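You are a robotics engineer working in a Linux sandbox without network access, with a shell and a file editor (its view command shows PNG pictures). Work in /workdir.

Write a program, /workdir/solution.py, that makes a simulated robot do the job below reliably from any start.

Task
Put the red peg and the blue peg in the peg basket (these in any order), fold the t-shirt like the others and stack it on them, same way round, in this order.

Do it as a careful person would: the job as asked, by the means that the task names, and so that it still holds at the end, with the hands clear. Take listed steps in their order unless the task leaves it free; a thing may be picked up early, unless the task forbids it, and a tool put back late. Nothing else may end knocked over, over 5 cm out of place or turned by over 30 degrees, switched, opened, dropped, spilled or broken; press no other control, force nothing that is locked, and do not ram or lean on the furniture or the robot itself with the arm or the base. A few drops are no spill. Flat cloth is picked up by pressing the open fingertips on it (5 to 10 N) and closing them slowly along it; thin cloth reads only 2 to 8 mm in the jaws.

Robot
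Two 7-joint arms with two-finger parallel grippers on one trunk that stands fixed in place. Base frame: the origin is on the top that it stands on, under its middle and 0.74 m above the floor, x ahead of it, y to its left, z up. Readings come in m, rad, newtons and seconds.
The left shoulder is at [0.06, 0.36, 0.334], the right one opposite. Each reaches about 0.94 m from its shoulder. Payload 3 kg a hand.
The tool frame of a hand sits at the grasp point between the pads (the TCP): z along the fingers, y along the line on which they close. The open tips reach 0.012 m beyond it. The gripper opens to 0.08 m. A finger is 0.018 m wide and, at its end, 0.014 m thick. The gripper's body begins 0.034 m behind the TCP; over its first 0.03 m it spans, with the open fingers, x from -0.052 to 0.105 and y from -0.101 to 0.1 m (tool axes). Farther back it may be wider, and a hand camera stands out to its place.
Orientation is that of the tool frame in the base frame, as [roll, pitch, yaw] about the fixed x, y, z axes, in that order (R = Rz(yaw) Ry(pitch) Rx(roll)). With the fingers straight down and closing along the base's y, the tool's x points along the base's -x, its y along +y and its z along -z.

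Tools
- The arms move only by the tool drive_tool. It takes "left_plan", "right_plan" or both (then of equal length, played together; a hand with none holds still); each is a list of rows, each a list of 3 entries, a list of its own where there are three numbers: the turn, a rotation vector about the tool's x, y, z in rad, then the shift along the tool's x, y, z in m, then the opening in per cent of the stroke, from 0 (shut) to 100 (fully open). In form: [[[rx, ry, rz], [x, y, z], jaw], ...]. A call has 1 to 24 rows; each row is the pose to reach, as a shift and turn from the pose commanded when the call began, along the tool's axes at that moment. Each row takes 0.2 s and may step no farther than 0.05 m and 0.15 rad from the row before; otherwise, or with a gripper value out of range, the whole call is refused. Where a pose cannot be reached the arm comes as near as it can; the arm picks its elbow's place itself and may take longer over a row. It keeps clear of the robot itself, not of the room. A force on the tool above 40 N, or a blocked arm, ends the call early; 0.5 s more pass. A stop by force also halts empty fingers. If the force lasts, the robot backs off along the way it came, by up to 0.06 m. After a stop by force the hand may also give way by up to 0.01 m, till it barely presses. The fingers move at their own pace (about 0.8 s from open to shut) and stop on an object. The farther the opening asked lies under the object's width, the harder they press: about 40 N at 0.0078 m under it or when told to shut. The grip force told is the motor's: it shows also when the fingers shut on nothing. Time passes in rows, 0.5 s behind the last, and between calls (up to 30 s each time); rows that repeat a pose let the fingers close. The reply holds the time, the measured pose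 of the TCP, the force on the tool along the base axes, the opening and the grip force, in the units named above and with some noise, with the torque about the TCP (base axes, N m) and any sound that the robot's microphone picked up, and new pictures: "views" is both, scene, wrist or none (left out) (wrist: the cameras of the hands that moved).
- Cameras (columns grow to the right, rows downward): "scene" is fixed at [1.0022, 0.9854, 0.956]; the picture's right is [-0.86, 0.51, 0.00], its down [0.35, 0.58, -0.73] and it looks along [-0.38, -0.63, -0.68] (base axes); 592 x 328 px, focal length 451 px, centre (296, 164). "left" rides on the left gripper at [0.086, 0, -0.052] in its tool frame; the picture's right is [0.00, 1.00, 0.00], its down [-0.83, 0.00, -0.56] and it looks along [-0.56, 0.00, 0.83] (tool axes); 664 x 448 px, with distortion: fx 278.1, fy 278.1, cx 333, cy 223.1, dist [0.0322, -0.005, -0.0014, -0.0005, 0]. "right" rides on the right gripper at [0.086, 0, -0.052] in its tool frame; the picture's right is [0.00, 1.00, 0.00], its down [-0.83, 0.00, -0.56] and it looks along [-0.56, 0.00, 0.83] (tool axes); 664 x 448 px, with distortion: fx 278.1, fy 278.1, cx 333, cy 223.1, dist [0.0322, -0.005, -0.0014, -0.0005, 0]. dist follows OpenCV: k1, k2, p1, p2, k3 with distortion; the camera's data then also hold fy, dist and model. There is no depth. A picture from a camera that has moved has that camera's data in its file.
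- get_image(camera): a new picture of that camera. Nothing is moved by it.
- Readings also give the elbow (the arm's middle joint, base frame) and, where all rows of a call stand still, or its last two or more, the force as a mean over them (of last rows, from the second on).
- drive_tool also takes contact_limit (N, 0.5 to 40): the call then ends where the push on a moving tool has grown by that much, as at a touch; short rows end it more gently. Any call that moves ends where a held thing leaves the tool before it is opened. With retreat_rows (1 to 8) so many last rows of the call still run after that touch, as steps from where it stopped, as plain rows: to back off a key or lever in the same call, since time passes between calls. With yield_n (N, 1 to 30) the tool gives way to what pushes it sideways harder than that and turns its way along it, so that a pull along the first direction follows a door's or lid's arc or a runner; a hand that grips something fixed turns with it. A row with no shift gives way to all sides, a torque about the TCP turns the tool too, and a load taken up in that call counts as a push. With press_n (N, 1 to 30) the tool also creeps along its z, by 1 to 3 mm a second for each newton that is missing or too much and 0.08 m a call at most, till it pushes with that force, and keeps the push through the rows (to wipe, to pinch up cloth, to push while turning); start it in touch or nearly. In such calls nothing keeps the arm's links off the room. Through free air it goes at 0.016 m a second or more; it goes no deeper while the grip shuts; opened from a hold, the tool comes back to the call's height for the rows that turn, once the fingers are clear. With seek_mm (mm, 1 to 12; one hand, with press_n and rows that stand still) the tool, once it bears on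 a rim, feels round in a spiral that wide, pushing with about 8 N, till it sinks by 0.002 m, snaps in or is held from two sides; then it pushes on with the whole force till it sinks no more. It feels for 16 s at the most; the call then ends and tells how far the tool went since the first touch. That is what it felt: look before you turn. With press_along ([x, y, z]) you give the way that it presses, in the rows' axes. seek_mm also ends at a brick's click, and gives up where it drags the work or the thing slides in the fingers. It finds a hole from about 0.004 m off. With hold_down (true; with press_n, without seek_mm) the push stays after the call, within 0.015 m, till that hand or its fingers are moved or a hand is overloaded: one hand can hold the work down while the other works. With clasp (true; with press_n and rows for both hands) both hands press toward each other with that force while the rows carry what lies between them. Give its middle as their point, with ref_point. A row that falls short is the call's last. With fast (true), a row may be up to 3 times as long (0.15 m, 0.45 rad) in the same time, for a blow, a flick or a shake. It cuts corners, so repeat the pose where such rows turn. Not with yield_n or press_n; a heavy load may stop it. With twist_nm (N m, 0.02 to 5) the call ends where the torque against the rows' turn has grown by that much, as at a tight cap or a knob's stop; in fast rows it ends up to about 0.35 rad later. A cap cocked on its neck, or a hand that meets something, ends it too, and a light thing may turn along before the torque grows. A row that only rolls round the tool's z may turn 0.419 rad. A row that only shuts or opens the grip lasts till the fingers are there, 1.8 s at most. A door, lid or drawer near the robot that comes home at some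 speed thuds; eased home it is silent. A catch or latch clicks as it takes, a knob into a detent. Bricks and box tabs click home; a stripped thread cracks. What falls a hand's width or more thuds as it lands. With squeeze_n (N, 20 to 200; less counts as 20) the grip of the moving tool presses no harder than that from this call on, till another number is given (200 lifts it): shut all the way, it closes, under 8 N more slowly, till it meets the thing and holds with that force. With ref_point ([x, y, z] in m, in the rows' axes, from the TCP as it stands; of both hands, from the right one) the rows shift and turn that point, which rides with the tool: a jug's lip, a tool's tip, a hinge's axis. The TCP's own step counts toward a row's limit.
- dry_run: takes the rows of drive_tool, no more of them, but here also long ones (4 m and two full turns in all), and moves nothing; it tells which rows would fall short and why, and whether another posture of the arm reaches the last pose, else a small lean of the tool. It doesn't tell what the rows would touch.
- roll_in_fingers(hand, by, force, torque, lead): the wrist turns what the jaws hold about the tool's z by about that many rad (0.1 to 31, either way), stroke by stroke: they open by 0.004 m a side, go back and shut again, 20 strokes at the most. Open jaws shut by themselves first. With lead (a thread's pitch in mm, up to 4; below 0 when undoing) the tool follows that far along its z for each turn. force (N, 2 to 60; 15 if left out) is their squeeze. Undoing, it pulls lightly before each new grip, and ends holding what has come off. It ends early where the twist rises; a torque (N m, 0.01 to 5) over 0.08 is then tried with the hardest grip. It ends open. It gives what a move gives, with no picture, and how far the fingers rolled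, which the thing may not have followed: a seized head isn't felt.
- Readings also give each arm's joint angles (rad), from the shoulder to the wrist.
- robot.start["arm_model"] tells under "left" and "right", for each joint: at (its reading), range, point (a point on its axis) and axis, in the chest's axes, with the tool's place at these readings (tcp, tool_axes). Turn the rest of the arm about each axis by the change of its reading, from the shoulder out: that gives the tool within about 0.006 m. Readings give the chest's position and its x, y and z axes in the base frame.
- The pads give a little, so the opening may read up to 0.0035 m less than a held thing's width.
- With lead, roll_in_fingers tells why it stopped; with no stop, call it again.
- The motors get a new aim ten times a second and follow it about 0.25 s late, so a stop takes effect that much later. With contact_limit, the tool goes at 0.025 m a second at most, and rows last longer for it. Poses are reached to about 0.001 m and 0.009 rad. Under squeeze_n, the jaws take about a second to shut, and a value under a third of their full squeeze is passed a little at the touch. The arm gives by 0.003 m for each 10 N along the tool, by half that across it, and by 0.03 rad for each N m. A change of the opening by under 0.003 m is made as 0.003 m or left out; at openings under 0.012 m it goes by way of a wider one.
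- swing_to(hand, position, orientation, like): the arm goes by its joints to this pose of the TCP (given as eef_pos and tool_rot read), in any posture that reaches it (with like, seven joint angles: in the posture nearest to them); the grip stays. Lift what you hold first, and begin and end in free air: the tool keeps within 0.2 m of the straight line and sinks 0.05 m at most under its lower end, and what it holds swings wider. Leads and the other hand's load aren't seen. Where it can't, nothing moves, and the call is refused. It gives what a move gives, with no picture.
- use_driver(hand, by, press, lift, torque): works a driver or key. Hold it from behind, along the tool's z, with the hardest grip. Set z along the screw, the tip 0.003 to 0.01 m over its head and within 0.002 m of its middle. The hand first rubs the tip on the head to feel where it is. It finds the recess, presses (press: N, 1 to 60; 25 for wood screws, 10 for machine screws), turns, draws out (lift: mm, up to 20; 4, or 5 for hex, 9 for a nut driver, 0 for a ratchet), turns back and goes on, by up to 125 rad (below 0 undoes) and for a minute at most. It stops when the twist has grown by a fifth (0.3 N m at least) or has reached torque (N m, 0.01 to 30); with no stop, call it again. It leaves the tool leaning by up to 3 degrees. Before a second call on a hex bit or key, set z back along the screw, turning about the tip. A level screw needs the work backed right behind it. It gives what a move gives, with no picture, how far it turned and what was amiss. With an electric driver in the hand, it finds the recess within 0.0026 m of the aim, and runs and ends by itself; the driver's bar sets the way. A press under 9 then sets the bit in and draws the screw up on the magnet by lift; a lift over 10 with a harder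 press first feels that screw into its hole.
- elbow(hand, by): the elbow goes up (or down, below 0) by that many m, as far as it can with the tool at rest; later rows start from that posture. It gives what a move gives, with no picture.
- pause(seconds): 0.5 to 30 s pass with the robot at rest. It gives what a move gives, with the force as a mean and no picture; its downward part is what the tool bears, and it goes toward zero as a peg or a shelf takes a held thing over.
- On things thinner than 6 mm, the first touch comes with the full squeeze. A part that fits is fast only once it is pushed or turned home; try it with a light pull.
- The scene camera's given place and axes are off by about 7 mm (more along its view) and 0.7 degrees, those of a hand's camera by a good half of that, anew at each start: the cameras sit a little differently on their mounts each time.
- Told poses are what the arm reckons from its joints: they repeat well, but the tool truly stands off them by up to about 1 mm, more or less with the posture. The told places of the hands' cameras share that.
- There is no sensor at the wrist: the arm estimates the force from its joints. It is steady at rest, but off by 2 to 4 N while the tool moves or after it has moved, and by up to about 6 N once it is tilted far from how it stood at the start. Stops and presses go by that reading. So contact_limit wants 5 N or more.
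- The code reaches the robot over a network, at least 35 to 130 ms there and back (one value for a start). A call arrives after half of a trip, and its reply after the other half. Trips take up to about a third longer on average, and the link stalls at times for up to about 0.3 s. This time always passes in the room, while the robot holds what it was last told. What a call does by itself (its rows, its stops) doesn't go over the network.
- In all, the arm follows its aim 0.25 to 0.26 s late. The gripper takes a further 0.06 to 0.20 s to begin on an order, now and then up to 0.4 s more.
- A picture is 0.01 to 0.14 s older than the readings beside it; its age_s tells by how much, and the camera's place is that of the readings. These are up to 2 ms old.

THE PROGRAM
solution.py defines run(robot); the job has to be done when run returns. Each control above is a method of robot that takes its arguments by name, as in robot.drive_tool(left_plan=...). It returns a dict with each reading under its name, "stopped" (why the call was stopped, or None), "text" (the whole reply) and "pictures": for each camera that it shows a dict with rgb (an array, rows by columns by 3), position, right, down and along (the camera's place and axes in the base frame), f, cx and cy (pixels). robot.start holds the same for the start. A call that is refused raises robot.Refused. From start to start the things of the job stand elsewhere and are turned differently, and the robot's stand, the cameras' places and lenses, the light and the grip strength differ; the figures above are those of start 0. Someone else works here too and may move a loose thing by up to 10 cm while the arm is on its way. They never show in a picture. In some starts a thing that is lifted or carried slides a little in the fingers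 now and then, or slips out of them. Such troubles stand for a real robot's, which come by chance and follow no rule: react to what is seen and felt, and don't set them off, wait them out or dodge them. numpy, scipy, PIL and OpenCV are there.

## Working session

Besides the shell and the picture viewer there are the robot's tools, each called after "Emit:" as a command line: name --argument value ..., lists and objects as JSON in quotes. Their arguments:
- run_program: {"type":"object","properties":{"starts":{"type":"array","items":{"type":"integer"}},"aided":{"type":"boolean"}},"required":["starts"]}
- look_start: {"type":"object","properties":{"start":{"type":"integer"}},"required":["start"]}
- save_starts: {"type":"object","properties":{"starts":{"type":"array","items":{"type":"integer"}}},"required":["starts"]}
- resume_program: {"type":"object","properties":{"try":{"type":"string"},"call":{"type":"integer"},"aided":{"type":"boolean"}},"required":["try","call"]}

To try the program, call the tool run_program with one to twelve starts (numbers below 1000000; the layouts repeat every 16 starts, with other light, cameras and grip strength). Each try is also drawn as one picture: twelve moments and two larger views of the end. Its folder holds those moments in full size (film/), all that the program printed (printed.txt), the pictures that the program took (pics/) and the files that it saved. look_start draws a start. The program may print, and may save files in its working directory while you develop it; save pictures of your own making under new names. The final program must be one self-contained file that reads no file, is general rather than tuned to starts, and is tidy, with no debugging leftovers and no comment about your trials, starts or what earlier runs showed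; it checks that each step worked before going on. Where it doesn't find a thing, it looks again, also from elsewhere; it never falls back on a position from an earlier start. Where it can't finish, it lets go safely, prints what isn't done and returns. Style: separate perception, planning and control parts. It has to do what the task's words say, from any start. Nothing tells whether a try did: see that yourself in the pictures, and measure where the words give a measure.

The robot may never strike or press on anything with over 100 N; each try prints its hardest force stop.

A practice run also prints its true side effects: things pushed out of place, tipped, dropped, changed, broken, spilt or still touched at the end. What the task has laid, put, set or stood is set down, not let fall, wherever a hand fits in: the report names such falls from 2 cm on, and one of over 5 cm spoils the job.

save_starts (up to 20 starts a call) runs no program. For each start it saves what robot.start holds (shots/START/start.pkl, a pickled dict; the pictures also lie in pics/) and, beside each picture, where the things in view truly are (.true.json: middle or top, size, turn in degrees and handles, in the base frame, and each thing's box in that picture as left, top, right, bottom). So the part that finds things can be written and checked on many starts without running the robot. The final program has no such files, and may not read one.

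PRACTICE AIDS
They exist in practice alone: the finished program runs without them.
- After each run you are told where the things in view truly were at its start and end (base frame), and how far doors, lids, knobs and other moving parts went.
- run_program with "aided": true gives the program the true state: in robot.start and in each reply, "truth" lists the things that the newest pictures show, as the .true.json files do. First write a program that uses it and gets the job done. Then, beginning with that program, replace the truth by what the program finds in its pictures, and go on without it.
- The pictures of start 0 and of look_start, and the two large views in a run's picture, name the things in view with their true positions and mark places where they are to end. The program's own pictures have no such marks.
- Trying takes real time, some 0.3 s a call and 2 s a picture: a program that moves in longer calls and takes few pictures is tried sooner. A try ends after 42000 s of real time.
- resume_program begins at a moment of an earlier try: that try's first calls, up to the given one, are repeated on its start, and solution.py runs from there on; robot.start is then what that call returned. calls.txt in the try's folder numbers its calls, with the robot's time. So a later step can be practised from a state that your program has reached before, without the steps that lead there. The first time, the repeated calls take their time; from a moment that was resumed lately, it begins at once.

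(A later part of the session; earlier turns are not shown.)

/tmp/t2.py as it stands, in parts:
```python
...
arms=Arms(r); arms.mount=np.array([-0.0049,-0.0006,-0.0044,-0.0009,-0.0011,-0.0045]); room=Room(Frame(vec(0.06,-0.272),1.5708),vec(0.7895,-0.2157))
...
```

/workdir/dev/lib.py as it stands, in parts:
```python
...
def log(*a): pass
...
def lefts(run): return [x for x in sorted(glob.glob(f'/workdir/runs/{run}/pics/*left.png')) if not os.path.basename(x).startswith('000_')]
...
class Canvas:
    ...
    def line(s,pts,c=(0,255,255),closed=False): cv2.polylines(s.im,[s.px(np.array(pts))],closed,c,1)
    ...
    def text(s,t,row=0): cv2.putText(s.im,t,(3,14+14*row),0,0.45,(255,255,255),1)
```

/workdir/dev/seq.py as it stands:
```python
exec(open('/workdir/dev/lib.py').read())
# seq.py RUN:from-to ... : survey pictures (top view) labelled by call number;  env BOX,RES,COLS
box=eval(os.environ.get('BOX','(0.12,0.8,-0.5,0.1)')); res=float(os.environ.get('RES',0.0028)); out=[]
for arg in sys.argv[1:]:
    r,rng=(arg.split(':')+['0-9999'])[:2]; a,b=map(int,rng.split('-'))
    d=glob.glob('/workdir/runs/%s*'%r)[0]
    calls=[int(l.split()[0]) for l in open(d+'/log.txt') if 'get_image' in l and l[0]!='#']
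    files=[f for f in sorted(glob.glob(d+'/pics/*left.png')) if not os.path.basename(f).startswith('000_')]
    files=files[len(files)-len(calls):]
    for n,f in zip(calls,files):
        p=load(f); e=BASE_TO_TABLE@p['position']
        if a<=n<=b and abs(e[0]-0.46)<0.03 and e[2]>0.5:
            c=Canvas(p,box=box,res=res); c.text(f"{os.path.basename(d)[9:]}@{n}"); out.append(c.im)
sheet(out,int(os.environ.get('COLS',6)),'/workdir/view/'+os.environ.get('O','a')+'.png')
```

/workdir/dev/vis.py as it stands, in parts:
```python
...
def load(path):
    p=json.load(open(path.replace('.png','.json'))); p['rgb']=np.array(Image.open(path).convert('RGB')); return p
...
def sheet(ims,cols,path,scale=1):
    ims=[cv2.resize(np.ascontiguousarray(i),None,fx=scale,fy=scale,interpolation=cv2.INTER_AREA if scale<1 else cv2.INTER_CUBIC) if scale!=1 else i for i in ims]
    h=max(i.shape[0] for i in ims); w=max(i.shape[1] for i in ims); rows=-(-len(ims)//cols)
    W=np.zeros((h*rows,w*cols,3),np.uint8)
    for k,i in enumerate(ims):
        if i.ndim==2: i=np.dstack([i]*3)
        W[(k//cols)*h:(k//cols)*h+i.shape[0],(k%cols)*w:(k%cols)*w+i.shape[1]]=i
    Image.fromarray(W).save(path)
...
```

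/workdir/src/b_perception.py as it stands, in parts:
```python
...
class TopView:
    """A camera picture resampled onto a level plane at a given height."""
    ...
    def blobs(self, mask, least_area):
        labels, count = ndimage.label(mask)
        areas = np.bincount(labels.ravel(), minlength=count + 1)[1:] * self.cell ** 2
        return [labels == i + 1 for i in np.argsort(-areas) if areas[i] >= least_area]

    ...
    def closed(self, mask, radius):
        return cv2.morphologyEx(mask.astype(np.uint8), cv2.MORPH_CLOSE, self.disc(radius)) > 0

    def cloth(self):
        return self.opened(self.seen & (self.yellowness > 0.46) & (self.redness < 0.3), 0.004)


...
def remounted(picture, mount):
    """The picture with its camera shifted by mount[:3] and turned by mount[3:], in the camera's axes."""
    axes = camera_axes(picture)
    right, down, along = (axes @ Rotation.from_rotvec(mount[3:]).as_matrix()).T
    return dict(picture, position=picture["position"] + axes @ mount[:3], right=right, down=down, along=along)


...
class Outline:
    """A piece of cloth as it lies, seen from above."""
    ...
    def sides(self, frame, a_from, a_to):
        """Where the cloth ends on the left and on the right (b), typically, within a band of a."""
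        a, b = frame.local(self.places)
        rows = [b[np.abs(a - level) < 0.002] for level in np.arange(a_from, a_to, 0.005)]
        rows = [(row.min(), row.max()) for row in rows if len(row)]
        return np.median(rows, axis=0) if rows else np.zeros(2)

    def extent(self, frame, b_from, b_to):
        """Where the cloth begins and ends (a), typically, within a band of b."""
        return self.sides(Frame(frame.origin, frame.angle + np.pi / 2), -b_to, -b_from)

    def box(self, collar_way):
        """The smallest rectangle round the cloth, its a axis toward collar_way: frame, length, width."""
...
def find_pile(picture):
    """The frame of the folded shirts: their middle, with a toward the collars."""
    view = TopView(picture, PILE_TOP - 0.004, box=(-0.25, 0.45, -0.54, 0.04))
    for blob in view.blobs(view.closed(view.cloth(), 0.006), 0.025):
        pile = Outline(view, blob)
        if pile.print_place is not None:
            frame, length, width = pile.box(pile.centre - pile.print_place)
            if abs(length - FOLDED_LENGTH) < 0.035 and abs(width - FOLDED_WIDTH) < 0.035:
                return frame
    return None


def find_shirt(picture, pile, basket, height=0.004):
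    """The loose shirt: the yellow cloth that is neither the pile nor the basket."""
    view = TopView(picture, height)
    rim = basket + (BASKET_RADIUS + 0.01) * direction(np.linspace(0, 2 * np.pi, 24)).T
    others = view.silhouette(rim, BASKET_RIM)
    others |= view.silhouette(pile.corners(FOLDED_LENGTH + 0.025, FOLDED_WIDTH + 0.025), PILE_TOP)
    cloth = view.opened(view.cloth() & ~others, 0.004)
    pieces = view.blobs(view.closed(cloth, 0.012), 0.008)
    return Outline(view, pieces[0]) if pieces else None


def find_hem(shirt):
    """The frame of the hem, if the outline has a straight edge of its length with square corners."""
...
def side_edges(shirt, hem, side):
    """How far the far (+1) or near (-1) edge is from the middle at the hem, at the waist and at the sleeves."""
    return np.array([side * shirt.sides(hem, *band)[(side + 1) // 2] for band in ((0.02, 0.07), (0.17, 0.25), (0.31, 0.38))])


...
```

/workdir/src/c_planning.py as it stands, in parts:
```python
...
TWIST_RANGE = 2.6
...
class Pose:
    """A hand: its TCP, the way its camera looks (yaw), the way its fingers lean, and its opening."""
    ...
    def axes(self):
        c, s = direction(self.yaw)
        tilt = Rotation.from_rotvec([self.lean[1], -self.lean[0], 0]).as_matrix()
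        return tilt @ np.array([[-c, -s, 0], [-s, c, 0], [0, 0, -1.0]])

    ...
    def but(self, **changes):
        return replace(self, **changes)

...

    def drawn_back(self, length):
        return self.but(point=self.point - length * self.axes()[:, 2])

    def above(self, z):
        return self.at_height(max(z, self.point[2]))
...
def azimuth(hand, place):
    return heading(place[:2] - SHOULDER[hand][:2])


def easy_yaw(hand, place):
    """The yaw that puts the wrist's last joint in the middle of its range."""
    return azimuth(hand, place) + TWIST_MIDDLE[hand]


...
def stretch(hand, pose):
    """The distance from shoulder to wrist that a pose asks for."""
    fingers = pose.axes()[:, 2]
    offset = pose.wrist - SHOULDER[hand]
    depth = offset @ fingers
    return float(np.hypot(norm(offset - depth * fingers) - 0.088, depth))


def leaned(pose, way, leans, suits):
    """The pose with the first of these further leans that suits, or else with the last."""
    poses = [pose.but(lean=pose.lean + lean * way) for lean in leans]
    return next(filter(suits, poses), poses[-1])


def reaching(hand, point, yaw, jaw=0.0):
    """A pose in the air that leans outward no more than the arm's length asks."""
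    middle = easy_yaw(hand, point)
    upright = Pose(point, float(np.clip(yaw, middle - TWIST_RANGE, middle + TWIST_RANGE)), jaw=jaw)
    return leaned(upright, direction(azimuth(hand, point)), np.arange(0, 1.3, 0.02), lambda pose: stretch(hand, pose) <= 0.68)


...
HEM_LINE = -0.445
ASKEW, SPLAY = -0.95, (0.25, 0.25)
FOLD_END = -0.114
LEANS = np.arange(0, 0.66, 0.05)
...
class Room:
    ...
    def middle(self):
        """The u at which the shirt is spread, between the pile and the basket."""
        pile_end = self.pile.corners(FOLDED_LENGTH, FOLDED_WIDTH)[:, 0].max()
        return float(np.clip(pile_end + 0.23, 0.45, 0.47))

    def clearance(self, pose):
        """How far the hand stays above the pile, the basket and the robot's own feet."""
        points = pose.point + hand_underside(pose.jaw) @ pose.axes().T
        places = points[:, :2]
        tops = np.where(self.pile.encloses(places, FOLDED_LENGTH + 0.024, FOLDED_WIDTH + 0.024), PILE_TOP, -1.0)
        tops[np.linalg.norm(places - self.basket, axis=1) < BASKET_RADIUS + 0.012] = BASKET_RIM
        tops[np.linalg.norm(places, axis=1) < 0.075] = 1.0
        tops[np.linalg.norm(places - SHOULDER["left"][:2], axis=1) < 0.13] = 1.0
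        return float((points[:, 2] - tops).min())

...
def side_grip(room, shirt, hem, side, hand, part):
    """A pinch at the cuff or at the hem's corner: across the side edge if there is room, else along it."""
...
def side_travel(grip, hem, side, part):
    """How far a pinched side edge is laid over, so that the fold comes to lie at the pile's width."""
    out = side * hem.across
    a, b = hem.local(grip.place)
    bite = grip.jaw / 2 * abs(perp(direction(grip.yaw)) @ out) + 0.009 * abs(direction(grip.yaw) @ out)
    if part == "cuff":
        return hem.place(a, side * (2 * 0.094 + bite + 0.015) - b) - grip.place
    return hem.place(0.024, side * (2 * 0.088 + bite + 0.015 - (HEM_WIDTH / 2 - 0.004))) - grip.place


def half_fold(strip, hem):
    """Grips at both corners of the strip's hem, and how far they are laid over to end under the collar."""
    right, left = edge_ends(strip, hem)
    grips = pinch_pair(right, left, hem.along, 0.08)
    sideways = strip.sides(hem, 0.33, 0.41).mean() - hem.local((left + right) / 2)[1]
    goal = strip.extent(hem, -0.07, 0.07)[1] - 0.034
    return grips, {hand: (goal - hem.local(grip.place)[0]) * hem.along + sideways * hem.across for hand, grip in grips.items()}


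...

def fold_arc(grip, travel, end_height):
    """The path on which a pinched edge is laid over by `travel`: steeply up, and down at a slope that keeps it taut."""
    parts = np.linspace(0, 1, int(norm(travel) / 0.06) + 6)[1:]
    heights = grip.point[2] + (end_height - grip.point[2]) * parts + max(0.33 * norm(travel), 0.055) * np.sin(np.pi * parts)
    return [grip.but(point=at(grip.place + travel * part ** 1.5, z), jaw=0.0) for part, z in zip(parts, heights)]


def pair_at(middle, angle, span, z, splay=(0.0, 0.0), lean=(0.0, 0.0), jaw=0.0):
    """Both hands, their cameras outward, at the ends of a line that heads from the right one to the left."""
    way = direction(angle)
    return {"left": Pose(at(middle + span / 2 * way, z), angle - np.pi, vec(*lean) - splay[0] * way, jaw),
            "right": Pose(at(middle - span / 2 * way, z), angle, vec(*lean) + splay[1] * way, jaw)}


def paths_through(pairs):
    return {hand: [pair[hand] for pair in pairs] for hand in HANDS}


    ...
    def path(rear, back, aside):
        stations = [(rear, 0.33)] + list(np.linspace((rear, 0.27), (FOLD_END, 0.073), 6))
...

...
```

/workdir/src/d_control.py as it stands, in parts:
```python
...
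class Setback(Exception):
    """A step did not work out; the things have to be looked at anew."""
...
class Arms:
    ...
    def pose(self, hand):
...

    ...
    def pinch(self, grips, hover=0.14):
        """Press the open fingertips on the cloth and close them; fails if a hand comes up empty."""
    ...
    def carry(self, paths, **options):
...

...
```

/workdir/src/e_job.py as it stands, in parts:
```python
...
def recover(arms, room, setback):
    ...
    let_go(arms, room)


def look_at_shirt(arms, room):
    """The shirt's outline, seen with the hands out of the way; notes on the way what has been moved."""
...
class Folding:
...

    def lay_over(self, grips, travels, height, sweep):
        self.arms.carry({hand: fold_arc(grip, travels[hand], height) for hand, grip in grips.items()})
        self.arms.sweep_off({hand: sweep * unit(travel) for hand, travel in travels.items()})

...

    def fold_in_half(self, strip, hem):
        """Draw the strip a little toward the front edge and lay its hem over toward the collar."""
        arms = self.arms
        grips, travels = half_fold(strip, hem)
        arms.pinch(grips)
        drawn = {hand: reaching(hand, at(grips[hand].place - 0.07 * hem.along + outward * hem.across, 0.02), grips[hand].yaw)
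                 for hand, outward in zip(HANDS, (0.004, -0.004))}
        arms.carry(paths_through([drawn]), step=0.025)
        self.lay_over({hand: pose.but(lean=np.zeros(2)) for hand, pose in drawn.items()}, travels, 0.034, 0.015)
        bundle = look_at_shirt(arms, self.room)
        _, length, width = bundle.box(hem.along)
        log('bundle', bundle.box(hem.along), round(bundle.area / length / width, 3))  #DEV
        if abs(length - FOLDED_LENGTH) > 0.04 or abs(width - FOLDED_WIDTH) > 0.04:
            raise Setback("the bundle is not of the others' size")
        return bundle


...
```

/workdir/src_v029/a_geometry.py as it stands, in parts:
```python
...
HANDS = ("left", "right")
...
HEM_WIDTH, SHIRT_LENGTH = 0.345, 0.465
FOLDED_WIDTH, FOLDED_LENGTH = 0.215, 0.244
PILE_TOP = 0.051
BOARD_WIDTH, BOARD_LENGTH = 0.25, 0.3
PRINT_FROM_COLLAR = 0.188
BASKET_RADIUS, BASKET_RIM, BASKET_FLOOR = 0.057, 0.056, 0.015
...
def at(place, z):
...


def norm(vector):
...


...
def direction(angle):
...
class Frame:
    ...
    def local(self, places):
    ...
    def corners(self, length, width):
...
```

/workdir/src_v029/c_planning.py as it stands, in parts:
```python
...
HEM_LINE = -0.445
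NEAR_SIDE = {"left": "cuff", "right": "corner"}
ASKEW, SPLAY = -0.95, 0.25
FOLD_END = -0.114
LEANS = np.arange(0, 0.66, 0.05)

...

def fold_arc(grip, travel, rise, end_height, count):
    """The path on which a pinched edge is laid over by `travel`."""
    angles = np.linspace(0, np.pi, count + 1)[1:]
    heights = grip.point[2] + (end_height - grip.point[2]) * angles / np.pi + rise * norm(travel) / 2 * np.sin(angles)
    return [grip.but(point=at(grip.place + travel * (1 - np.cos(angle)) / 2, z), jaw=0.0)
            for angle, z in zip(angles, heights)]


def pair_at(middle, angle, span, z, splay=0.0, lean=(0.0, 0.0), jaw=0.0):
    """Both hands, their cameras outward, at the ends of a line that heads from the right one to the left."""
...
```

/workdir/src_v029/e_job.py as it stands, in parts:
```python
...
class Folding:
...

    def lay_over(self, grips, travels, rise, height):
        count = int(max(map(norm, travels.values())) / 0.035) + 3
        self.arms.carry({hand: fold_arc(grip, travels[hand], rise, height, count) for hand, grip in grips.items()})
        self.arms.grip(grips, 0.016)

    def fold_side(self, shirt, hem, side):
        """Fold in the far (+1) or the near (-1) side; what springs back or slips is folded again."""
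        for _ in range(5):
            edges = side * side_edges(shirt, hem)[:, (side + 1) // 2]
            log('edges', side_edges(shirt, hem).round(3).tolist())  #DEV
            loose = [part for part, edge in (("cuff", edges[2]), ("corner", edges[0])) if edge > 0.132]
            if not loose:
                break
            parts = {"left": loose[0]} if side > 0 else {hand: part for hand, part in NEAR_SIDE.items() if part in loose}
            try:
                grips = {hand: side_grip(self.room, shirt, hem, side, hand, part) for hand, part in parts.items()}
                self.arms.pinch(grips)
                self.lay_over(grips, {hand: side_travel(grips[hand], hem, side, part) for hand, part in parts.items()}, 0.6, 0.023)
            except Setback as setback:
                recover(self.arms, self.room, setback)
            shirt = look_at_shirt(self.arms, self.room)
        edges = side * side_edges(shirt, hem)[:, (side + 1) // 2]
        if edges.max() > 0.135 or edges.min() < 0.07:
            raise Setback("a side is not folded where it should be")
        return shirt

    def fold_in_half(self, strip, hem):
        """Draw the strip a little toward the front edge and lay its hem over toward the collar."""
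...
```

View /workdir/view/a.png

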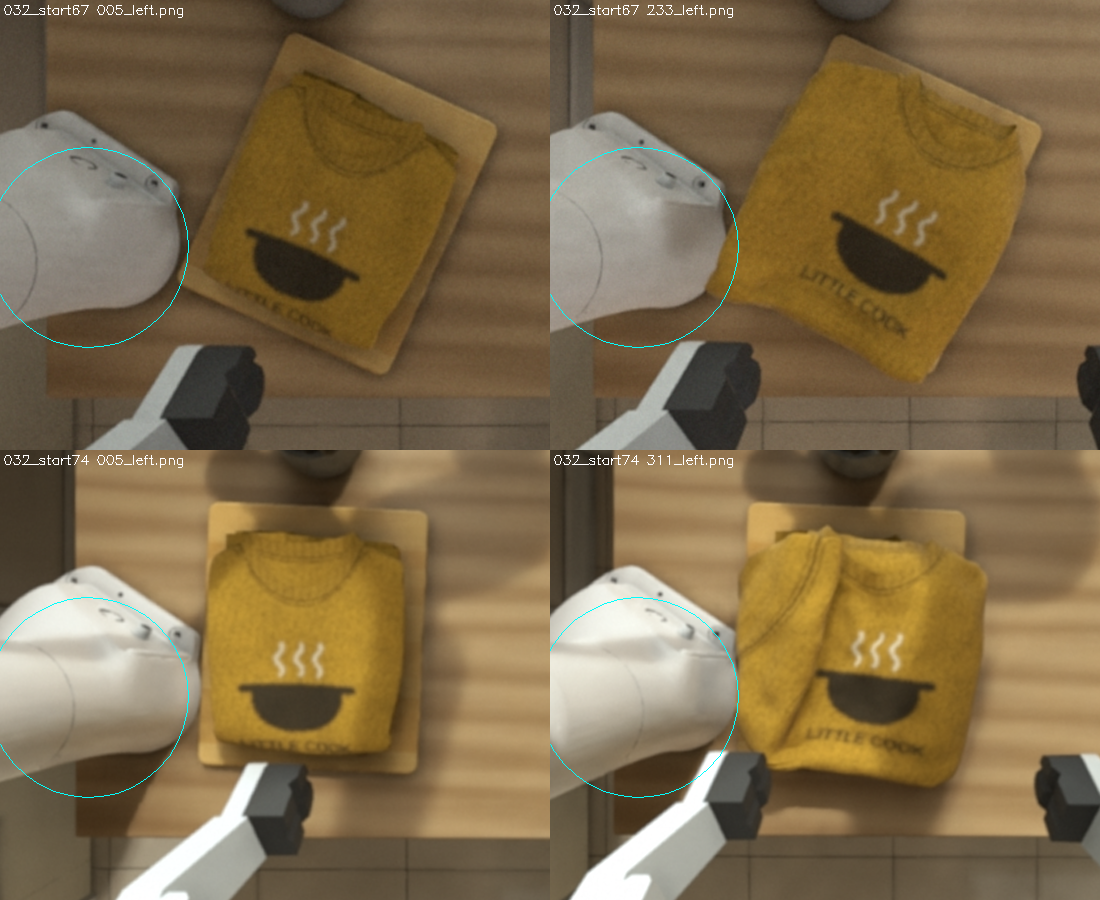

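```bash
cd /workdir && python3 - <<'EOF'
import json,glob
for s in (10,):
    for f in glob.glob(f'shots/{s}/pics/*.true.json'):
        d=json.load(open(f)); print(f, [k for k in d])
        for t in d['things']: print('  ',json.dumps(t)[:420])
EOF
cat > /tmp/v2.py <<'EOF'
exec(open('/workdir/dev/lib.py').read())
for r in ('032_start62','032_start63','032_start67','032_start74','029_start48','029_start52'):
    p=load(lefts(r)[1])
    for h in (0.03,0.047):
        view = TopView(p, h, box=(-0.25, 0.45, -0.54, 0.04))
        b=view.blobs(view.closed(view.cloth(), 0.006), 0.025)[0]; o=Outline(view,b)
        print(r,h,np.round(o.box(o.centre-o.print_place)[1:],3),view.eye.round(3))
EOF
python3 /tmp/v2.py
```

```text
shots/10/pics/000_scene.true.json ['time_s', 'things']
   {"name": "red peg", "centre": [0.763, 0.289, 0.018], "size": [0.021, 0.072, 0.016], "yaw": 29.0, "tilt": 0, "foot_top_z": [0.01, 0.026], "box": [412, 260, 440, 286]}
   {"name": "peg basket", "top": [0.708, 0.425, 0.015], "size": [0.064, 0.064], "yaw": -146.0}
   {"name": "blue peg", "centre": [0.813, 0.323, 0.018], "size": [0.021, 0.072, 0.016], "yaw": 38.0, "tilt": 0, "foot_top_z": [0.01, 0.026], "box": [439, 275, 463, 306]}
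   {"name": "yellow t-shirt", "centre": [0.446, 0.119, 0.035], "corners": [[0.475, -0.005, 0.004], [0.537, 0.17, 0.006], [0.424, 0.235, 0.01], [0.359, 0.087, 0.01]], "top_z": 0.128, "own_corners": [[0.5, 0.059, 0.002], [0.434, 0.1, 0.001], [0.504, 0.201, 0.001], [0.438, 0.025, 0.003]], "lies_open": 0.17, "neck": [0.419, 0.221, 0.002], "box": [267, 144, 356, 212]}
   {"name": "peg basket", "centre": [0.708, 0.425, 0.033], "size": [0.114, 0.114, 0.046], "yaw": -146.0, "tilt": 0, "foot_top_z": [0.01, 0.056], "box": [449, 214, 503, 263]}
shots/10/pics/000_right.true.json ['time_s', 'things']
   {"name": "red peg", "centre": [0.763, 0.289, 0.018], "size": [0.021, 0.072, 0.016], "yaw": 29.0, "tilt": 0, "foot_top_z": [0.01, 0.026]}
   {"name": "peg basket", "top": [0.708, 0.425, 0.015], "size": [0.064, 0.064], "yaw": -146.0}
   {"name": "blue peg", "centre": [0.813, 0.323, 0.018], "size": [0.021, 0.072, 0.016], "yaw": 38.0, "tilt": 0, "foot_top_z": [0.01, 0.026]}
   {"name": "yellow t-shirt", "centre": [0.446, 0.119, 0.035], "corners": [[0.475, -0.005, 0.004], [0.537, 0.17, 0.006], [0.424, 0.235, 0.01], [0.359, 0.087, 0.01]], "top_z": 0.128, "own_corners": [[0.5, 0.059, 0.002], [0.434, 0.1, 0.001], [0.504, 0.201, 0.001], [0.438, 0.025, 0.003]], "lies_open": 0.17, "neck": [0.419, 0.221, 0.002]}
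   {"name": "peg basket", "centre": [0.708, 0.425, 0.033], "size": [0.114, 0.114, 0.046], "yaw": -146.0, "tilt": 0, "foot_top_z": [0.01, 0.056]}
shots/10/pics/000_left.true.json ['time_s', 'things']
   {"name": "red peg", "centre": [0.763, 0.289, 0.018], "size": [0.021, 0.072, 0.016], "yaw": 29.0, "tilt": 0, "foot_top_z": [0.01, 0.026], "box": [233, 251, 269, 274]}
   {"name": "peg basket", "top": [0.708, 0.425, 0.015], "size": [0.064, 0.064], "yaw": -146.0}
   {"name": "blue peg", "centre": [0.813, 0.323, 0.018], "size": [0.021, 0.072, 0.016], "yaw": 38.0, "tilt": 0, "foot_top_z": [0.01, 0.026], "box": [255, 268, 287, 293]}
   {"name": "yellow t-shirt", "centre": [0.446, 0.119, 0.035], "corners": [[0.475, -0.005, 0.004], [0.537, 0.17, 0.006], [0.424, 0.235, 0.01], [0.359, 0.087, 0.01]], "top_z": 0.128, "own_corners": [[0.5, 0.059, 0.002], [0.434, 0.1, 0.001], [0.504, 0.201, 0.001], [0.438, 0.025, 0.003]], "lies_open": 0.17, "neck": [0.419, 0.221, 0.002], "box": [-16, -10, 173, 149]}
   {"name": "peg basket", "centre": [0.708, 0.425, 0.033], "size": [0.114, 0.114, 0.046], "yaw": -146.0, "tilt": 0, "foot_top_z": [0.01, 0.056], "box": [284, 219, 349, 278]}
032_start62 0.03 [0.237 0.215] [ 0.139 -0.248  0.448]
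032_start62 0.047 [0.228 0.205] [ 0.139 -0.248  0.448]
032_start63 0.03 [0.238 0.212] [ 0.139 -0.248  0.448]
032_start63 0.047 [0.228 0.203] [ 0.139 -0.248  0.448]
032_start67 0.03 [0.243 0.219] [ 0.139 -0.251  0.449]
032_start67 0.047 [0.234 0.208] [ 0.139 -0.251  0.449]
032_start74 0.03 [0.232 0.204] [ 0.14  -0.25   0.445]
032_start74 0.047 [0.222 0.194] [ 0.14  -0.25   0.445]
029_start48 0.03 [0.23  0.208] [ 0.141 -0.25   0.448]
029_start48 0.047 [0.221 0.199] [ 0.141 -0.25   0.448]
029_start52 0.03 [0.232 0.206] [ 0.14  -0.249  0.449]
029_start52 0.047 [0.222 0.198] [ 0.14  -0.249  0.449]
```

```bash
cd /workdir && grep -h "mount\|Room(" runs/032_start*/log.txt runs/029_start*/log.txt | cut -c1-220; cat > /tmp/v3.py <<'EOF'
exec(open('/workdir/dev/lib.py').read())
import re
out=[]
for r in ('032_start74','032_start62','029_start48'):
    L=open(f'/workdir/runs/{r}/log.txt').read()
    m=np.array(eval(re.search(r'mount (\[.*?\])',L).group(1)))
    fs=lefts(r)
    p=remounted(load(fs[1]),m); fr=find_pile(p)
    for f in (fs[0],fs[1]):
        p=remounted(load(f),m)
        c=Canvas(p,box=(fr.origin[0]-0.19,fr.origin[0]+0.19,fr.origin[1]-0.19,fr.origin[1]+0.19),res=0.001,z=0.051); c.text(r+' '+os.path.basename(f))
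        c.line(fr.corners(0.244,0.215),closed=True); c.line(fr.corners(0.225,0.195),(255,0,0),closed=True)
        out.append(c.im)
sheet([out[i] for i in (0,2,4,1,3,5)],3,'/workdir/view/a.png')
EOF
python3 /tmp/v3.py
```

```text
# 10 mount [0.0015, -0.0024, 0.003, -0.0011, 0.0016, -0.0039] [4, 4, 4]
# 12 Room(pile=Frame(origin=array([ 0.10376523, -0.27007547]), angle=np.float64(1.8156871716750782)), basket=array([ 0.7899152 , -0.19971759]))
# 10 mount [-0.0008, -0.0002, 0.004, -0.001, -0.0023, -0.0008] [4, 4, 4]
# 12 Room(pile=Frame(origin=array([ 0.01879092, -0.25572863]), angle=np.float64(1.8191035579452164)), basket=array([ 0.79793539, -0.1649521 ]))
# 10 mount [0.0009, -0.002, 0.0085, -0.0074, 0.01, -0.0014] [4, 4, 4]
# 12 Room(pile=Frame(origin=array([ 0.03603357, -0.25987947]), angle=np.float64(1.127810238970806)), basket=array([ 0.74901642, -0.18675075]))
# 10 mount [-0.0045, -0.0036, -0.0076, -0.0074, 0.005, 0.0009] [4, 4, 4]
# 12 Room(pile=Frame(origin=array([ 0.00037139, -0.24249864]), angle=np.float64(1.5428640280177097)), basket=array([ 0.80204925, -0.20070047]))
# 10 mount [-0.0029, -0.0032, -0.0059, -0.0042, 0.0041, 0.001] [4, 4, 4]
# 12 Room(pile=Frame(origin=array([ 0.11444045, -0.27291989]), angle=np.float64(1.428911492872908)), basket=array([ 0.8121632 , -0.18958965]))
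# 10 mount [-0.0049, -0.0006, -0.0044, -0.0009, -0.0011, -0.0045] [4, 4, 4]
# 12 Room(pile=Frame(origin=array([ 0.05999998, -0.27199131]), angle=np.float64(1.5707963267948966)), basket=array([ 0.7894873 , -0.21568953]))
# 10 mount [0.0007, 0.0026, 0.0007, -0.0024, 0.0026, -0.0053] [4, 4, 4]
# 12 Room(pile=Frame(origin=array([ 0.08883873, -0.24903376]), angle=np.float64(1.7121407221079235)), basket=array([ 0.79864652, -0.17755529]))
# 10 mount [-0.0021, 0.004, 0.0102, -0.0114, 0.0042, -0.0008] [4, 4, 4]
# 12 Room(pile=Frame(origin=array([-0.00185397, -0.24326378]), angle=np.float64(1.54433369346527)), basket=array([ 0.80206953, -0.19938408]))
```

View /workdir/view/a.png

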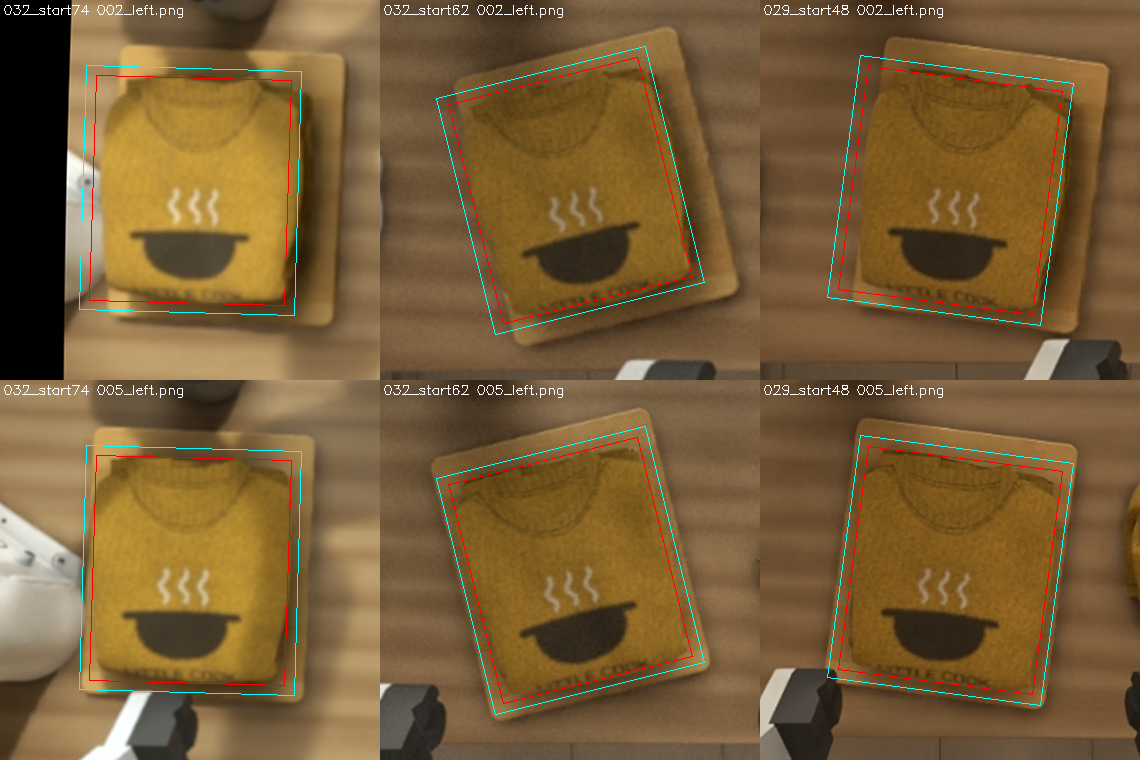

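```bash
cd /workdir; grep -h "bundle\|askew\|stacked" runs/029_start*/log.txt runs/032_start*/log.txt | sed 's/np.float64//g; s/array//g' | cut -c1-170; BOX="(0.16,0.76,-0.53,0.06)" RES=0.0023 COLS=5 python3 dev/seq.py 029_start52:114-160 029_start58:128-174 029_start48:147-195
```

```text
# 190 bundle (Frame(origin=([ 0.45240778, -0.17478286]), angle=(1.623312981319148)), (0.23496133000629277), (0.232868887948708)) 0.947
# 207 askew (Frame(origin=([ 0.51845485, -0.24521101]), angle=(0.9383814548462324)), (0.2441584837197301), (0.23599520791924145))
# 225 stacked (([0.01973021, 0.01069534]), (0.01672494620190043))
# 159 bundle (Frame(origin=([ 0.43800497, -0.19231834]), angle=(1.5707565125366)), (0.23136381021926286), (0.25197528906999966)) 0.877
# 176 askew (Frame(origin=([ 0.46891332, -0.20408711]), angle=(0.7723823630438496)), (0.24041650221575686), (0.2569477172724597))
# 194 stacked (([0.01596609, 0.01480732]), (0.020390733680653486))
# 317 bundle (Frame(origin=([ 0.45111376, -0.19695751]), angle=(1.5861170275332288)), (0.24333577145825583), (0.23568378239663468)) 0.929
# 333 askew (Frame(origin=([ 0.47680745, -0.20410505]), angle=(0.7649695207286413)), (0.24352726787712453), (0.24225745837443158))
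# 352 stacked (([0.01611536, 0.00671521]), (0.020730735039470247))
# 173 bundle (Frame(origin=([ 0.43524152, -0.18131548]), angle=(1.6023637468332845)), (0.24138397294551012), (0.23357510383765862)) 0.934
# 190 askew (Frame(origin=([ 0.47510508, -0.20210478]), angle=(0.7585905841276288)), (0.24890908275916734), (0.23772047526750528))
# 160 bundle (Frame(origin=([ 0.50956464, -0.17844281]), angle=(1.5569494870231386)), (0.23981997232168406), (0.23923786534249258)) 0.825
# 176 askew (Frame(origin=([ 0.51165414, -0.21736398]), angle=(0.5779108168161842)), (0.24349258436633436), (0.23811523281503422))
# 195 stacked (([0.01559155, 0.01483459]), (0.015168419675474595))
# 153 bundle (Frame(origin=([ 0.46218911, -0.17413771]), angle=(1.734302583303668)), (0.24225422409926867), (0.22028112406688205)) 0.915
# 170 askew (Frame(origin=([ 0.51734173, -0.26139441]), angle=(1.0978877599110026)), (0.2492406765913407), (0.2223330034516242))
# 189 stacked (([0.02318359, 0.02322514]), (0.012970130573764171))
# 224 bundle (Frame(origin=([ 0.44104189, -0.17838168]), angle=(1.6756155426588926)), (0.23396385257493177), (0.22937697828749537)) 0.816
# 240 askew (Frame(origin=([ 0.49014497, -0.20342042]), angle=(0.6747066690074495)), (0.23662681968705288), (0.22255078782377433))
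# 259 stacked (([0.01433644, 0.02299204]), (0.01773854427423814))
```

View /workdir/view/a.png

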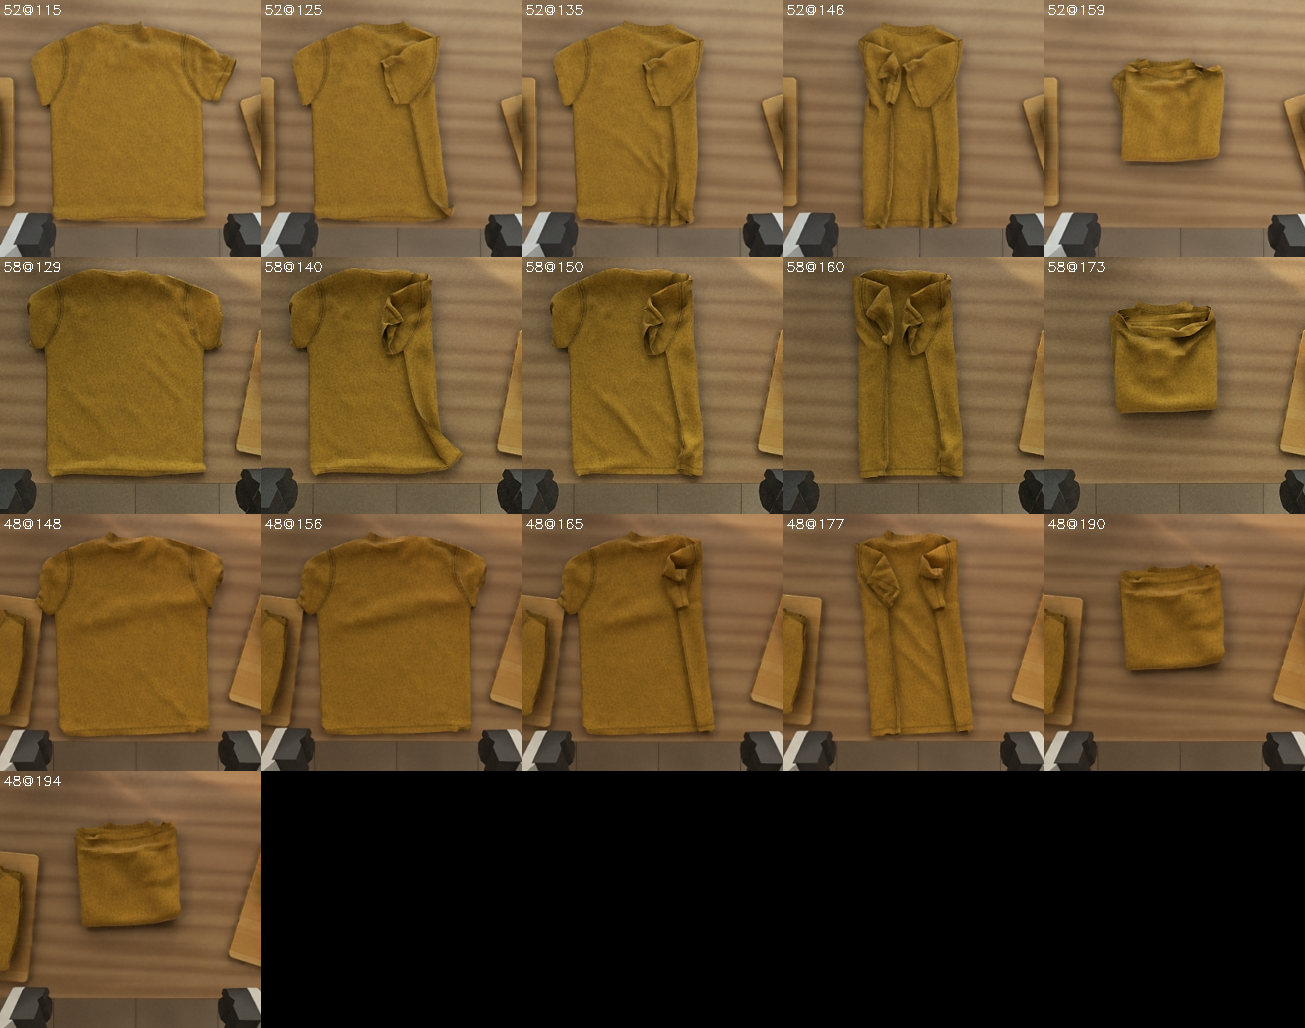

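```bash
cd /workdir && BOX="(0.16,0.76,-0.53,0.06)" RES=0.0028 COLS=6 python3 dev/seq.py 032_start62:93-162 032_start67:92-154 032_start74:165-225
```

```text
(no output)
```

View /workdir/view/a.png

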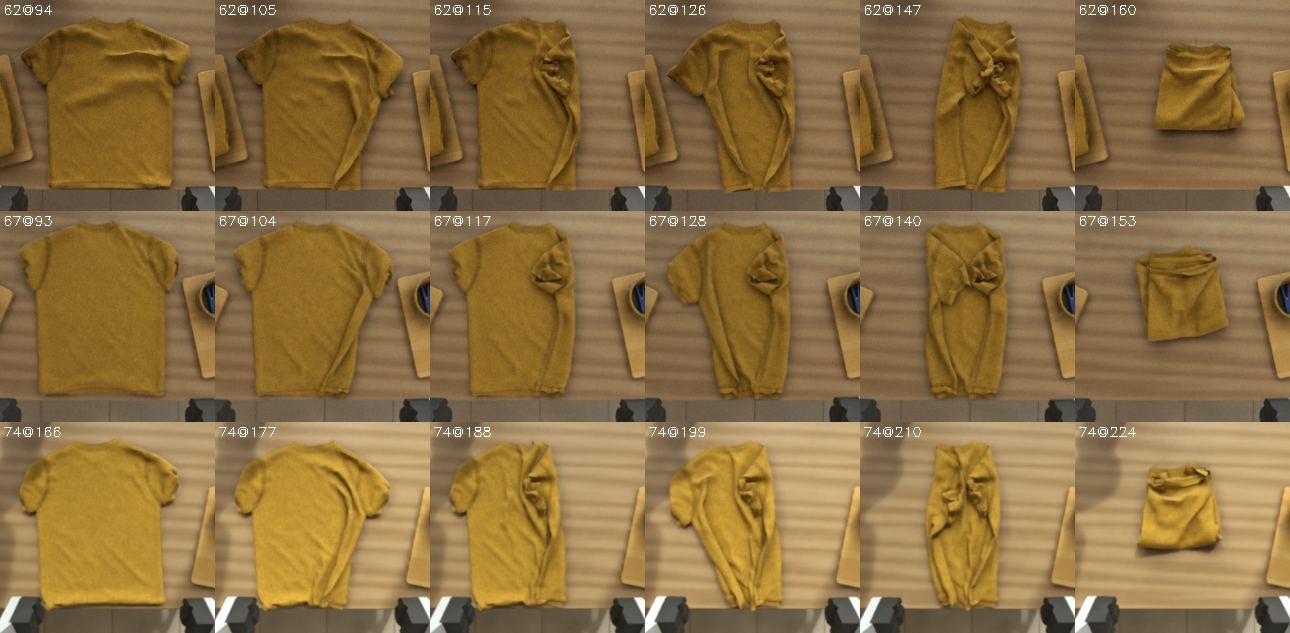

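```bash
cd /workdir && cp -r src src_v032 && python3 - <<'EOF'
import re
def sub(path, old, new, count=1):
    s=open(path).read(); assert old in s, (path, old); open(path,'w').write(s.replace(old,new,count))
A,B,C,D,E=['src/'+n for n in ('a_geometry.py','b_perception.py','c_planning.py','d_control.py','e_job.py')]
sub(A,'FOLDED_WIDTH, FOLDED_LENGTH = 0.215, 0.244','FOLDED_WIDTH, FOLDED_LENGTH = 0.19, 0.228')
sub(A,'PRINT_FROM_COLLAR = 0.188','PRINT_FROM_COLLAR = 0.18')
sub(B,'pile.corners(FOLDED_LENGTH + 0.025, FOLDED_WIDTH + 0.025)','pile.corners(FOLDED_LENGTH + 0.04, FOLDED_WIDTH + 0.045)')
sub(B,'abs(length - FOLDED_LENGTH) < 0.035 and abs(width - FOLDED_WIDTH) < 0.035','abs(length - FOLDED_LENGTH) < 0.035 and abs(width - FOLDED_WIDTH - 0.015) < 0.035')
sub(C,'pile_end + 0.23,','pile_end + 0.243,')
sub(C,'FOLDED_LENGTH + 0.024, FOLDED_WIDTH + 0.024','FOLDED_LENGTH + 0.036, FOLDED_WIDTH + 0.04')
s=open(C).read()
i=s.index('def fold_arc'); j=s.index('def pair_at')
s=s[:i]+'''def fold_arc(grip, travel, rise, end_height, count):
    """The path on which a pinched edge is laid over by `travel`."""
    angles = np.linspace(0, np.pi, count + 1)[1:]
    heights = grip.point[2] + (end_height - grip.point[2]) * angles / np.pi + rise * norm(travel) / 2 * np.sin(angles)
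    return [grip.but(point=at(grip.place + travel * (1 - np.cos(angle)) / 2, z), jaw=0.0)
            for angle, z in zip(angles, heights)]


'''+s[j:]
s=s.replace('2 * 0.094 + bite','2 * FOLD_LINE["cuff"] + bite').replace('2 * 0.088 + bite','2 * FOLD_LINE["corner"] + bite')
s=s.replace('ASKEW, SPLAY =','NEAR_SIDE = {"left": "cuff", "right": "corner"}\nFOLD_LINE = {"cuff": 0.085, "corner": 0.08}\nRISE = 0.7\nASKEW, SPLAY =')
s=s.replace('goal = strip.extent(hem, -0.07, 0.07)[1] - 0.034','goal = strip.extent(hem, -0.06, 0.06)[1] - 0.022')
s=s.replace('FOLD_END = -0.114','FOLD_END = -0.112')
open(C,'w').write(s)
s=open(E).read()
i=s.index('    def lay_over'); j=s.index('    def fold_in_half')
s=s[:i]+'''    def lay_over(self, grips, travels, rise, height):
        count = int(max(map(norm, travels.values())) / 0.035) + 3
        self.arms.carry({hand: [within_reach(hand, pose) for pose in fold_arc(grip, travels[hand], rise, height, count)]
                         for hand, grip in grips.items()})
        self.arms.grip(grips, 0.016)

    def fold_side(self, shirt, hem, side):
        """Fold in the far (+1) or the near (-1) side; what springs back or slips is folded again."""
        for _ in range(5):
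            edges = side_edges(shirt, hem, side)
            log('edges', edges.round(3).tolist())  #DEV
            loose = [part for part, edge in (("cuff", edges[2]), ("corner", edges[0])) if edge > 0.118]
            if not loose:
                break
            parts = {"left": loose[0]} if side > 0 else {hand: part for hand, part in NEAR_SIDE.items() if part in loose}
            try:
                grips = {hand: side_grip(self.room, shirt, hem, side, hand, part) for hand, part in parts.items()}
                self.arms.pinch(grips)
                self.lay_over(grips, {hand: side_travel(grips[hand], hem, side, part) for hand, part in parts.items()}, RISE, 0.026)
            except Setback as setback:
                recover(self.arms, self.room, setback)
            shirt = look_at_shirt(self.arms, self.room)
        if np.abs(side_edges(shirt, hem, side) - FOLDED_WIDTH / 2).max() > 0.03:
            raise Setback("a side is not folded where it should be")
        return shirt

'''+s[j:]
s=s.replace('''        drawn = {hand: reaching(hand, at(grips[hand].place - 0.07 * hem.along + outward * hem.across, 0.02), grips[hand].yaw)
                 for hand, outward in zip(HANDS, (0.004, -0.004))}
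        arms.carry(paths_through([drawn]), step=0.025)
        self.lay_over({hand: pose.but(lean=np.zeros(2)) for hand, pose in drawn.items()}, travels, 0.034, 0.015)
''','''        drawn = {hand: Pose(at(grip.place - 0.12 * hem.along, 0.02), grip.yaw, jaw=0.0) for hand, grip in grips.items()}
        arms.carry({hand: [within_reach(hand, pose)] for hand, pose in drawn.items()}, step=0.025)
        self.lay_over(drawn, travels, 0.72, 0.036)
''')
open(E,'w').write(s)
sub(C,'''def reaching(hand, point, yaw, jaw=0.0):
    """A pose in the air that leans outward no more than the arm's length asks."""
    middle = easy_yaw(hand, point)
    upright = Pose(point, float(np.clip(yaw, middle - TWIST_RANGE, middle + TWIST_RANGE)), jaw=jaw)
    return leaned(upright, direction(azimuth(hand, point)), np.arange(0, 1.3, 0.02), lambda pose: stretch(hand, pose) <= 0.68)
''','''def within_reach(hand, pose, limit=0.7):
    """The pose, leaning outward no more than the arm's length asks."""
    return leaned(pose, direction(azimuth(hand, pose.place)), np.arange(0, 1.3, 0.02), lambda p: stretch(hand, p) <= limit)


def reaching(hand, point, yaw):
    """A shut hand in the air, as near to upright and to this yaw as the arm allows."""
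    middle = easy_yaw(hand, point)
    return within_reach(hand, Pose(point, float(np.clip(yaw, middle - TWIST_RANGE, middle + TWIST_RANGE)), jaw=0.0), 0.68)
''')
sub(C,'''    def drawn_back(self, length):
        return self.but(point=self.point - length * self.axes()[:, 2])

''','')
EOF
grep -n "reaching(" src/*.py | cut -c1-150; cat /tmp/t2.py; sed -n 1,200p dev/km.py
```

```text
src/c_planning.py:99:def reaching(hand, point, yaw):
src/c_planning.py:238:    return {hand: [reaching(hand, at(step[:2] + sign * span / 2 * direction(step[3]), step[2]),
src/e_job.py:51:                arms.move({hand: [pose.above(0.14), reaching(hand, at(place, max(pose.point[2], 0.14)), yaw),
src/e_job.py:52:                                  reaching(hand, at(place, 0.09), yaw)]})
src/e_job.py:53:                arms.touch_down(hand, reaching(hand, at(place, 0.025), yaw))
src/e_job.py:241:        arms.carry({"left": [arms.pose("left").at_height(0.25)] + [reaching("left", point, -1.2) for point in points]})
exec(open('/workdir/dev/km.py').read())
R_='029_start52'
r=fresh(*[pic(R_,n) for n in (115,115,135,135,146,159,161,163,176,161)])
arms=Arms(r); arms.mount=np.array([-0.0049,-0.0006,-0.0044,-0.0009,-0.0011,-0.0045]); room=Room(Frame(vec(0.06,-0.272),1.5708),vec(0.7895,-0.2157))
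shirt=look_at_shirt(arms,room); hem=find_hem(shirt)
Folding(arms,room).do(shirt,hem); report(r)
Stacking(arms,room).do(); report(r); notes()
for u,v,d in ((.114,-.274,82),(.105,-.274,104),(.104,-.245,97),(.12,-.269,67),(.126,-.254,72),(.131,-.24,90)):
    room=Room(Frame(vec(u,v),np.radians(d)),vec(0.7895,-0.2157)); h2=Frame(hem.origin+vec(room.middle-0.45,0),hem.angle)
    for b in (-0.21,-0.245):
        g=room.pinch_pose('right',h2.place(0.33,b),-h2.across,0.028,freedom=0.5); print(u,v,d,round(room.middle,3),g and (g.point.round(3),round(g.yaw,2),g.lean.round(2),room.on_board(g)))
# kinematic mock with canned pictures
import sys,re,os,glob,traceback; sys.path.insert(0,'/workdir/dev'); from kin import *; import kin
from vis import load
os.makedirs('/tmp/mock',exist_ok=True); os.chdir('/tmp/mock'); open('log.txt','w').close()
exec(open('/workdir/solution.py').read())
def pic(run,n):
    calls=[int(l.split()[0]) for l in open(f'/workdir/runs/{run}/log.txt') if 'get_image' in l]
    n=[x for x in sorted(int(os.path.basename(f)[:3]) for f in glob.glob(f'/workdir/runs/{run}/pics/*.png')) if x][calls.index(n)]
    p=load(sorted(glob.glob(f'/workdir/runs/{run}/pics/{n:03d}_left.png'))[0]); return {k:(np.array(v) if isinstance(v,list) else v) for k,v in p.items()}
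def lefts(run): return [int(os.path.basename(x)[:3]) for x in sorted(glob.glob(f'/workdir/runs/{run}/pics/*left.png'))]
class R(kin.Robot):
    seq=[]
    def get_image(s,camera):
        if camera!='left': return s.sync()
        return dict(s.sync(),pictures={'left':s.seq.pop(0) if len(s.seq)>1 else s.seq[0]})
def fresh(*pics):
    r=R({}); r.seq=list(pics)
    for h in HANDS:
        a=r.arm[h]; pose=HOMES[h][0]; a.q=a.ik(np.array(HOMES[h][1]),BASE_TO_TABLE.T@pose.point,BASE_TO_TABLE.T@pose.axes(),{},100)
    r.start.update(r.sync()); r.start['pictures']={'left':pics[0]}; open('log.txt','w').close(); return r
def report(r):
    for h in HANDS:
        Q=np.array([t[1] for t in r.trace if t[0]==h]); E=[t[2] for t in r.trace if t[0]==h]
        print(h,'min',Q.min(0).round(2),'max',Q.max(0).round(2),'err %.3f'%max(E))
    r.trace.clear()
def notes(): os.system('grep "^#" log.txt | cut -c1-200')
```

```bash
cd /workdir && cat >> dev/lib.py <<'EOF'
import re
def runpic(run,n):
    d=glob.glob('/workdir/runs/%s*'%run)[0]
    calls=[int(l.split()[0]) for l in open(d+'/log.txt') if 'get_image' in l and l[0]!='#']
    fs=[f for f in sorted(glob.glob(d+'/pics/*.png')) if not os.path.basename(f).startswith('000_')]
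    return load(fs[len(fs)-len(calls)+calls.index(n)])
def runroom(run):
    L=open(glob.glob('/workdir/runs/%s*'%run)[0]+'/log.txt').read()
    m=np.array(eval(re.search(r'mount (\[.*?\])',L).group(1))); array=np.array
    return m, eval(re.search(r'(Room\(.*\))',L).group(1))
EOF
cat > /tmp/v4.py <<'EOF'
exec(open('/workdir/dev/lib.py').read())
np.set_printoptions(precision=3,suppress=True)
for r,n,k in (('029_start52',115,146),('029_start58',129,160),('029_start48',148,177),('029_start54',275,None),('032_start62',94,147),('032_start63',116,None),('032_start67',93,140),('032_start74',166,210)):
    m,room=runroom(r); p=remounted(runpic(r,n),m); s=find_shirt(p,room.pile,room.basket); h=find_hem(s)
    print(r,h.origin,round(h.angle,3),'mid',np.array([s.sides(h,a,a+0.03).mean() for a in (0.02,0.11,0.2,0.405,0.43)]),'w',np.array([np.ptp(s.sides(h,a,a+0.03)) for a in (0.02,0.11,0.2)]),'L',s.extent(h,-0.04,0.04))
    if k:
        s=find_shirt(remounted(runpic(r,k),m),room.pile,room.basket); print('    strip',*[s.sides(h,a,a+0.03) for a in (0.02,0.11,0.2,0.3,0.38)])
    p=remounted(load(lefts(r)[1]),m); view = TopView(p, PILE_TOP, box=(-0.25, 0.45, -0.54, 0.04))
    o=Outline(view,view.blobs(view.closed(view.cloth(), 0.006), 0.025)[0]); print('    pile print',np.array(room.pile.local(o.print_place)))
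EOF
python3 /tmp/v4.py
```

```text
Traceback (most recent call last):
  File "/tmp/v4.py", line 5, in <module>
    print(r,h.origin,round(h.angle,3),'mid',np.array([s.sides(h,a,a+0.03).mean() for a in (0.02,0.11,0.2,0.405,0.43)]),'w',np.array([np.ptp(s.sides(h,a,a+0.03)) for a in (0.02,0.11,0.2)]),'L',s.extent(h,-0.04,0.04))
            ^^^^^^^^
AttributeError: 'NoneType' object has no attribute 'origin'
```

```bash
cd /workdir && ls runs/029_start52/pics | head -8; grep -c get_image runs/029_start52/log.txt; ls runs/029_start52/pics/*.png | grep -v 000_ | wc -l; grep -n get_image runs/029_start52/log.txt | cut -d' ' -f1 | cut -d: -f2 | tr '\n' ' '; ls runs/029_start52/pics/*.png | xargs -n1 basename | tr '\n' ' '
```

```text
000_left.json
000_left.png
000_right.json
000_right.png
000_scene.json
000_scene.png
002_left.json
002_left.png
30
35
2 4 6 8 10 12 14 16 22 27 29 35 40 42 48 59 71 82 93 104 115 125 135 146 159 161 163 176 194 196 000_left.png 000_right.png 000_scene.png 002_left.png 005_left.png 007_left.png 010_left.png 013_left.png 015_left.png 017_left.png 019_left.png 027_left.png 033_left.png 036_left.png 043_left.png 049_left.png 052_left.png 059_left.png 074_left.png 090_left.png 104_left.png 117_left.png 130_left.png 143_left.png 154_left.png 166_left.png 179_left.png 193_left.png 195_left.png 198_left.png 212_left.png 223_scene.png 225_scene.png 227_scene.png 229_scene.png 231_scene.png 236_left.png 238_left.png 
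```

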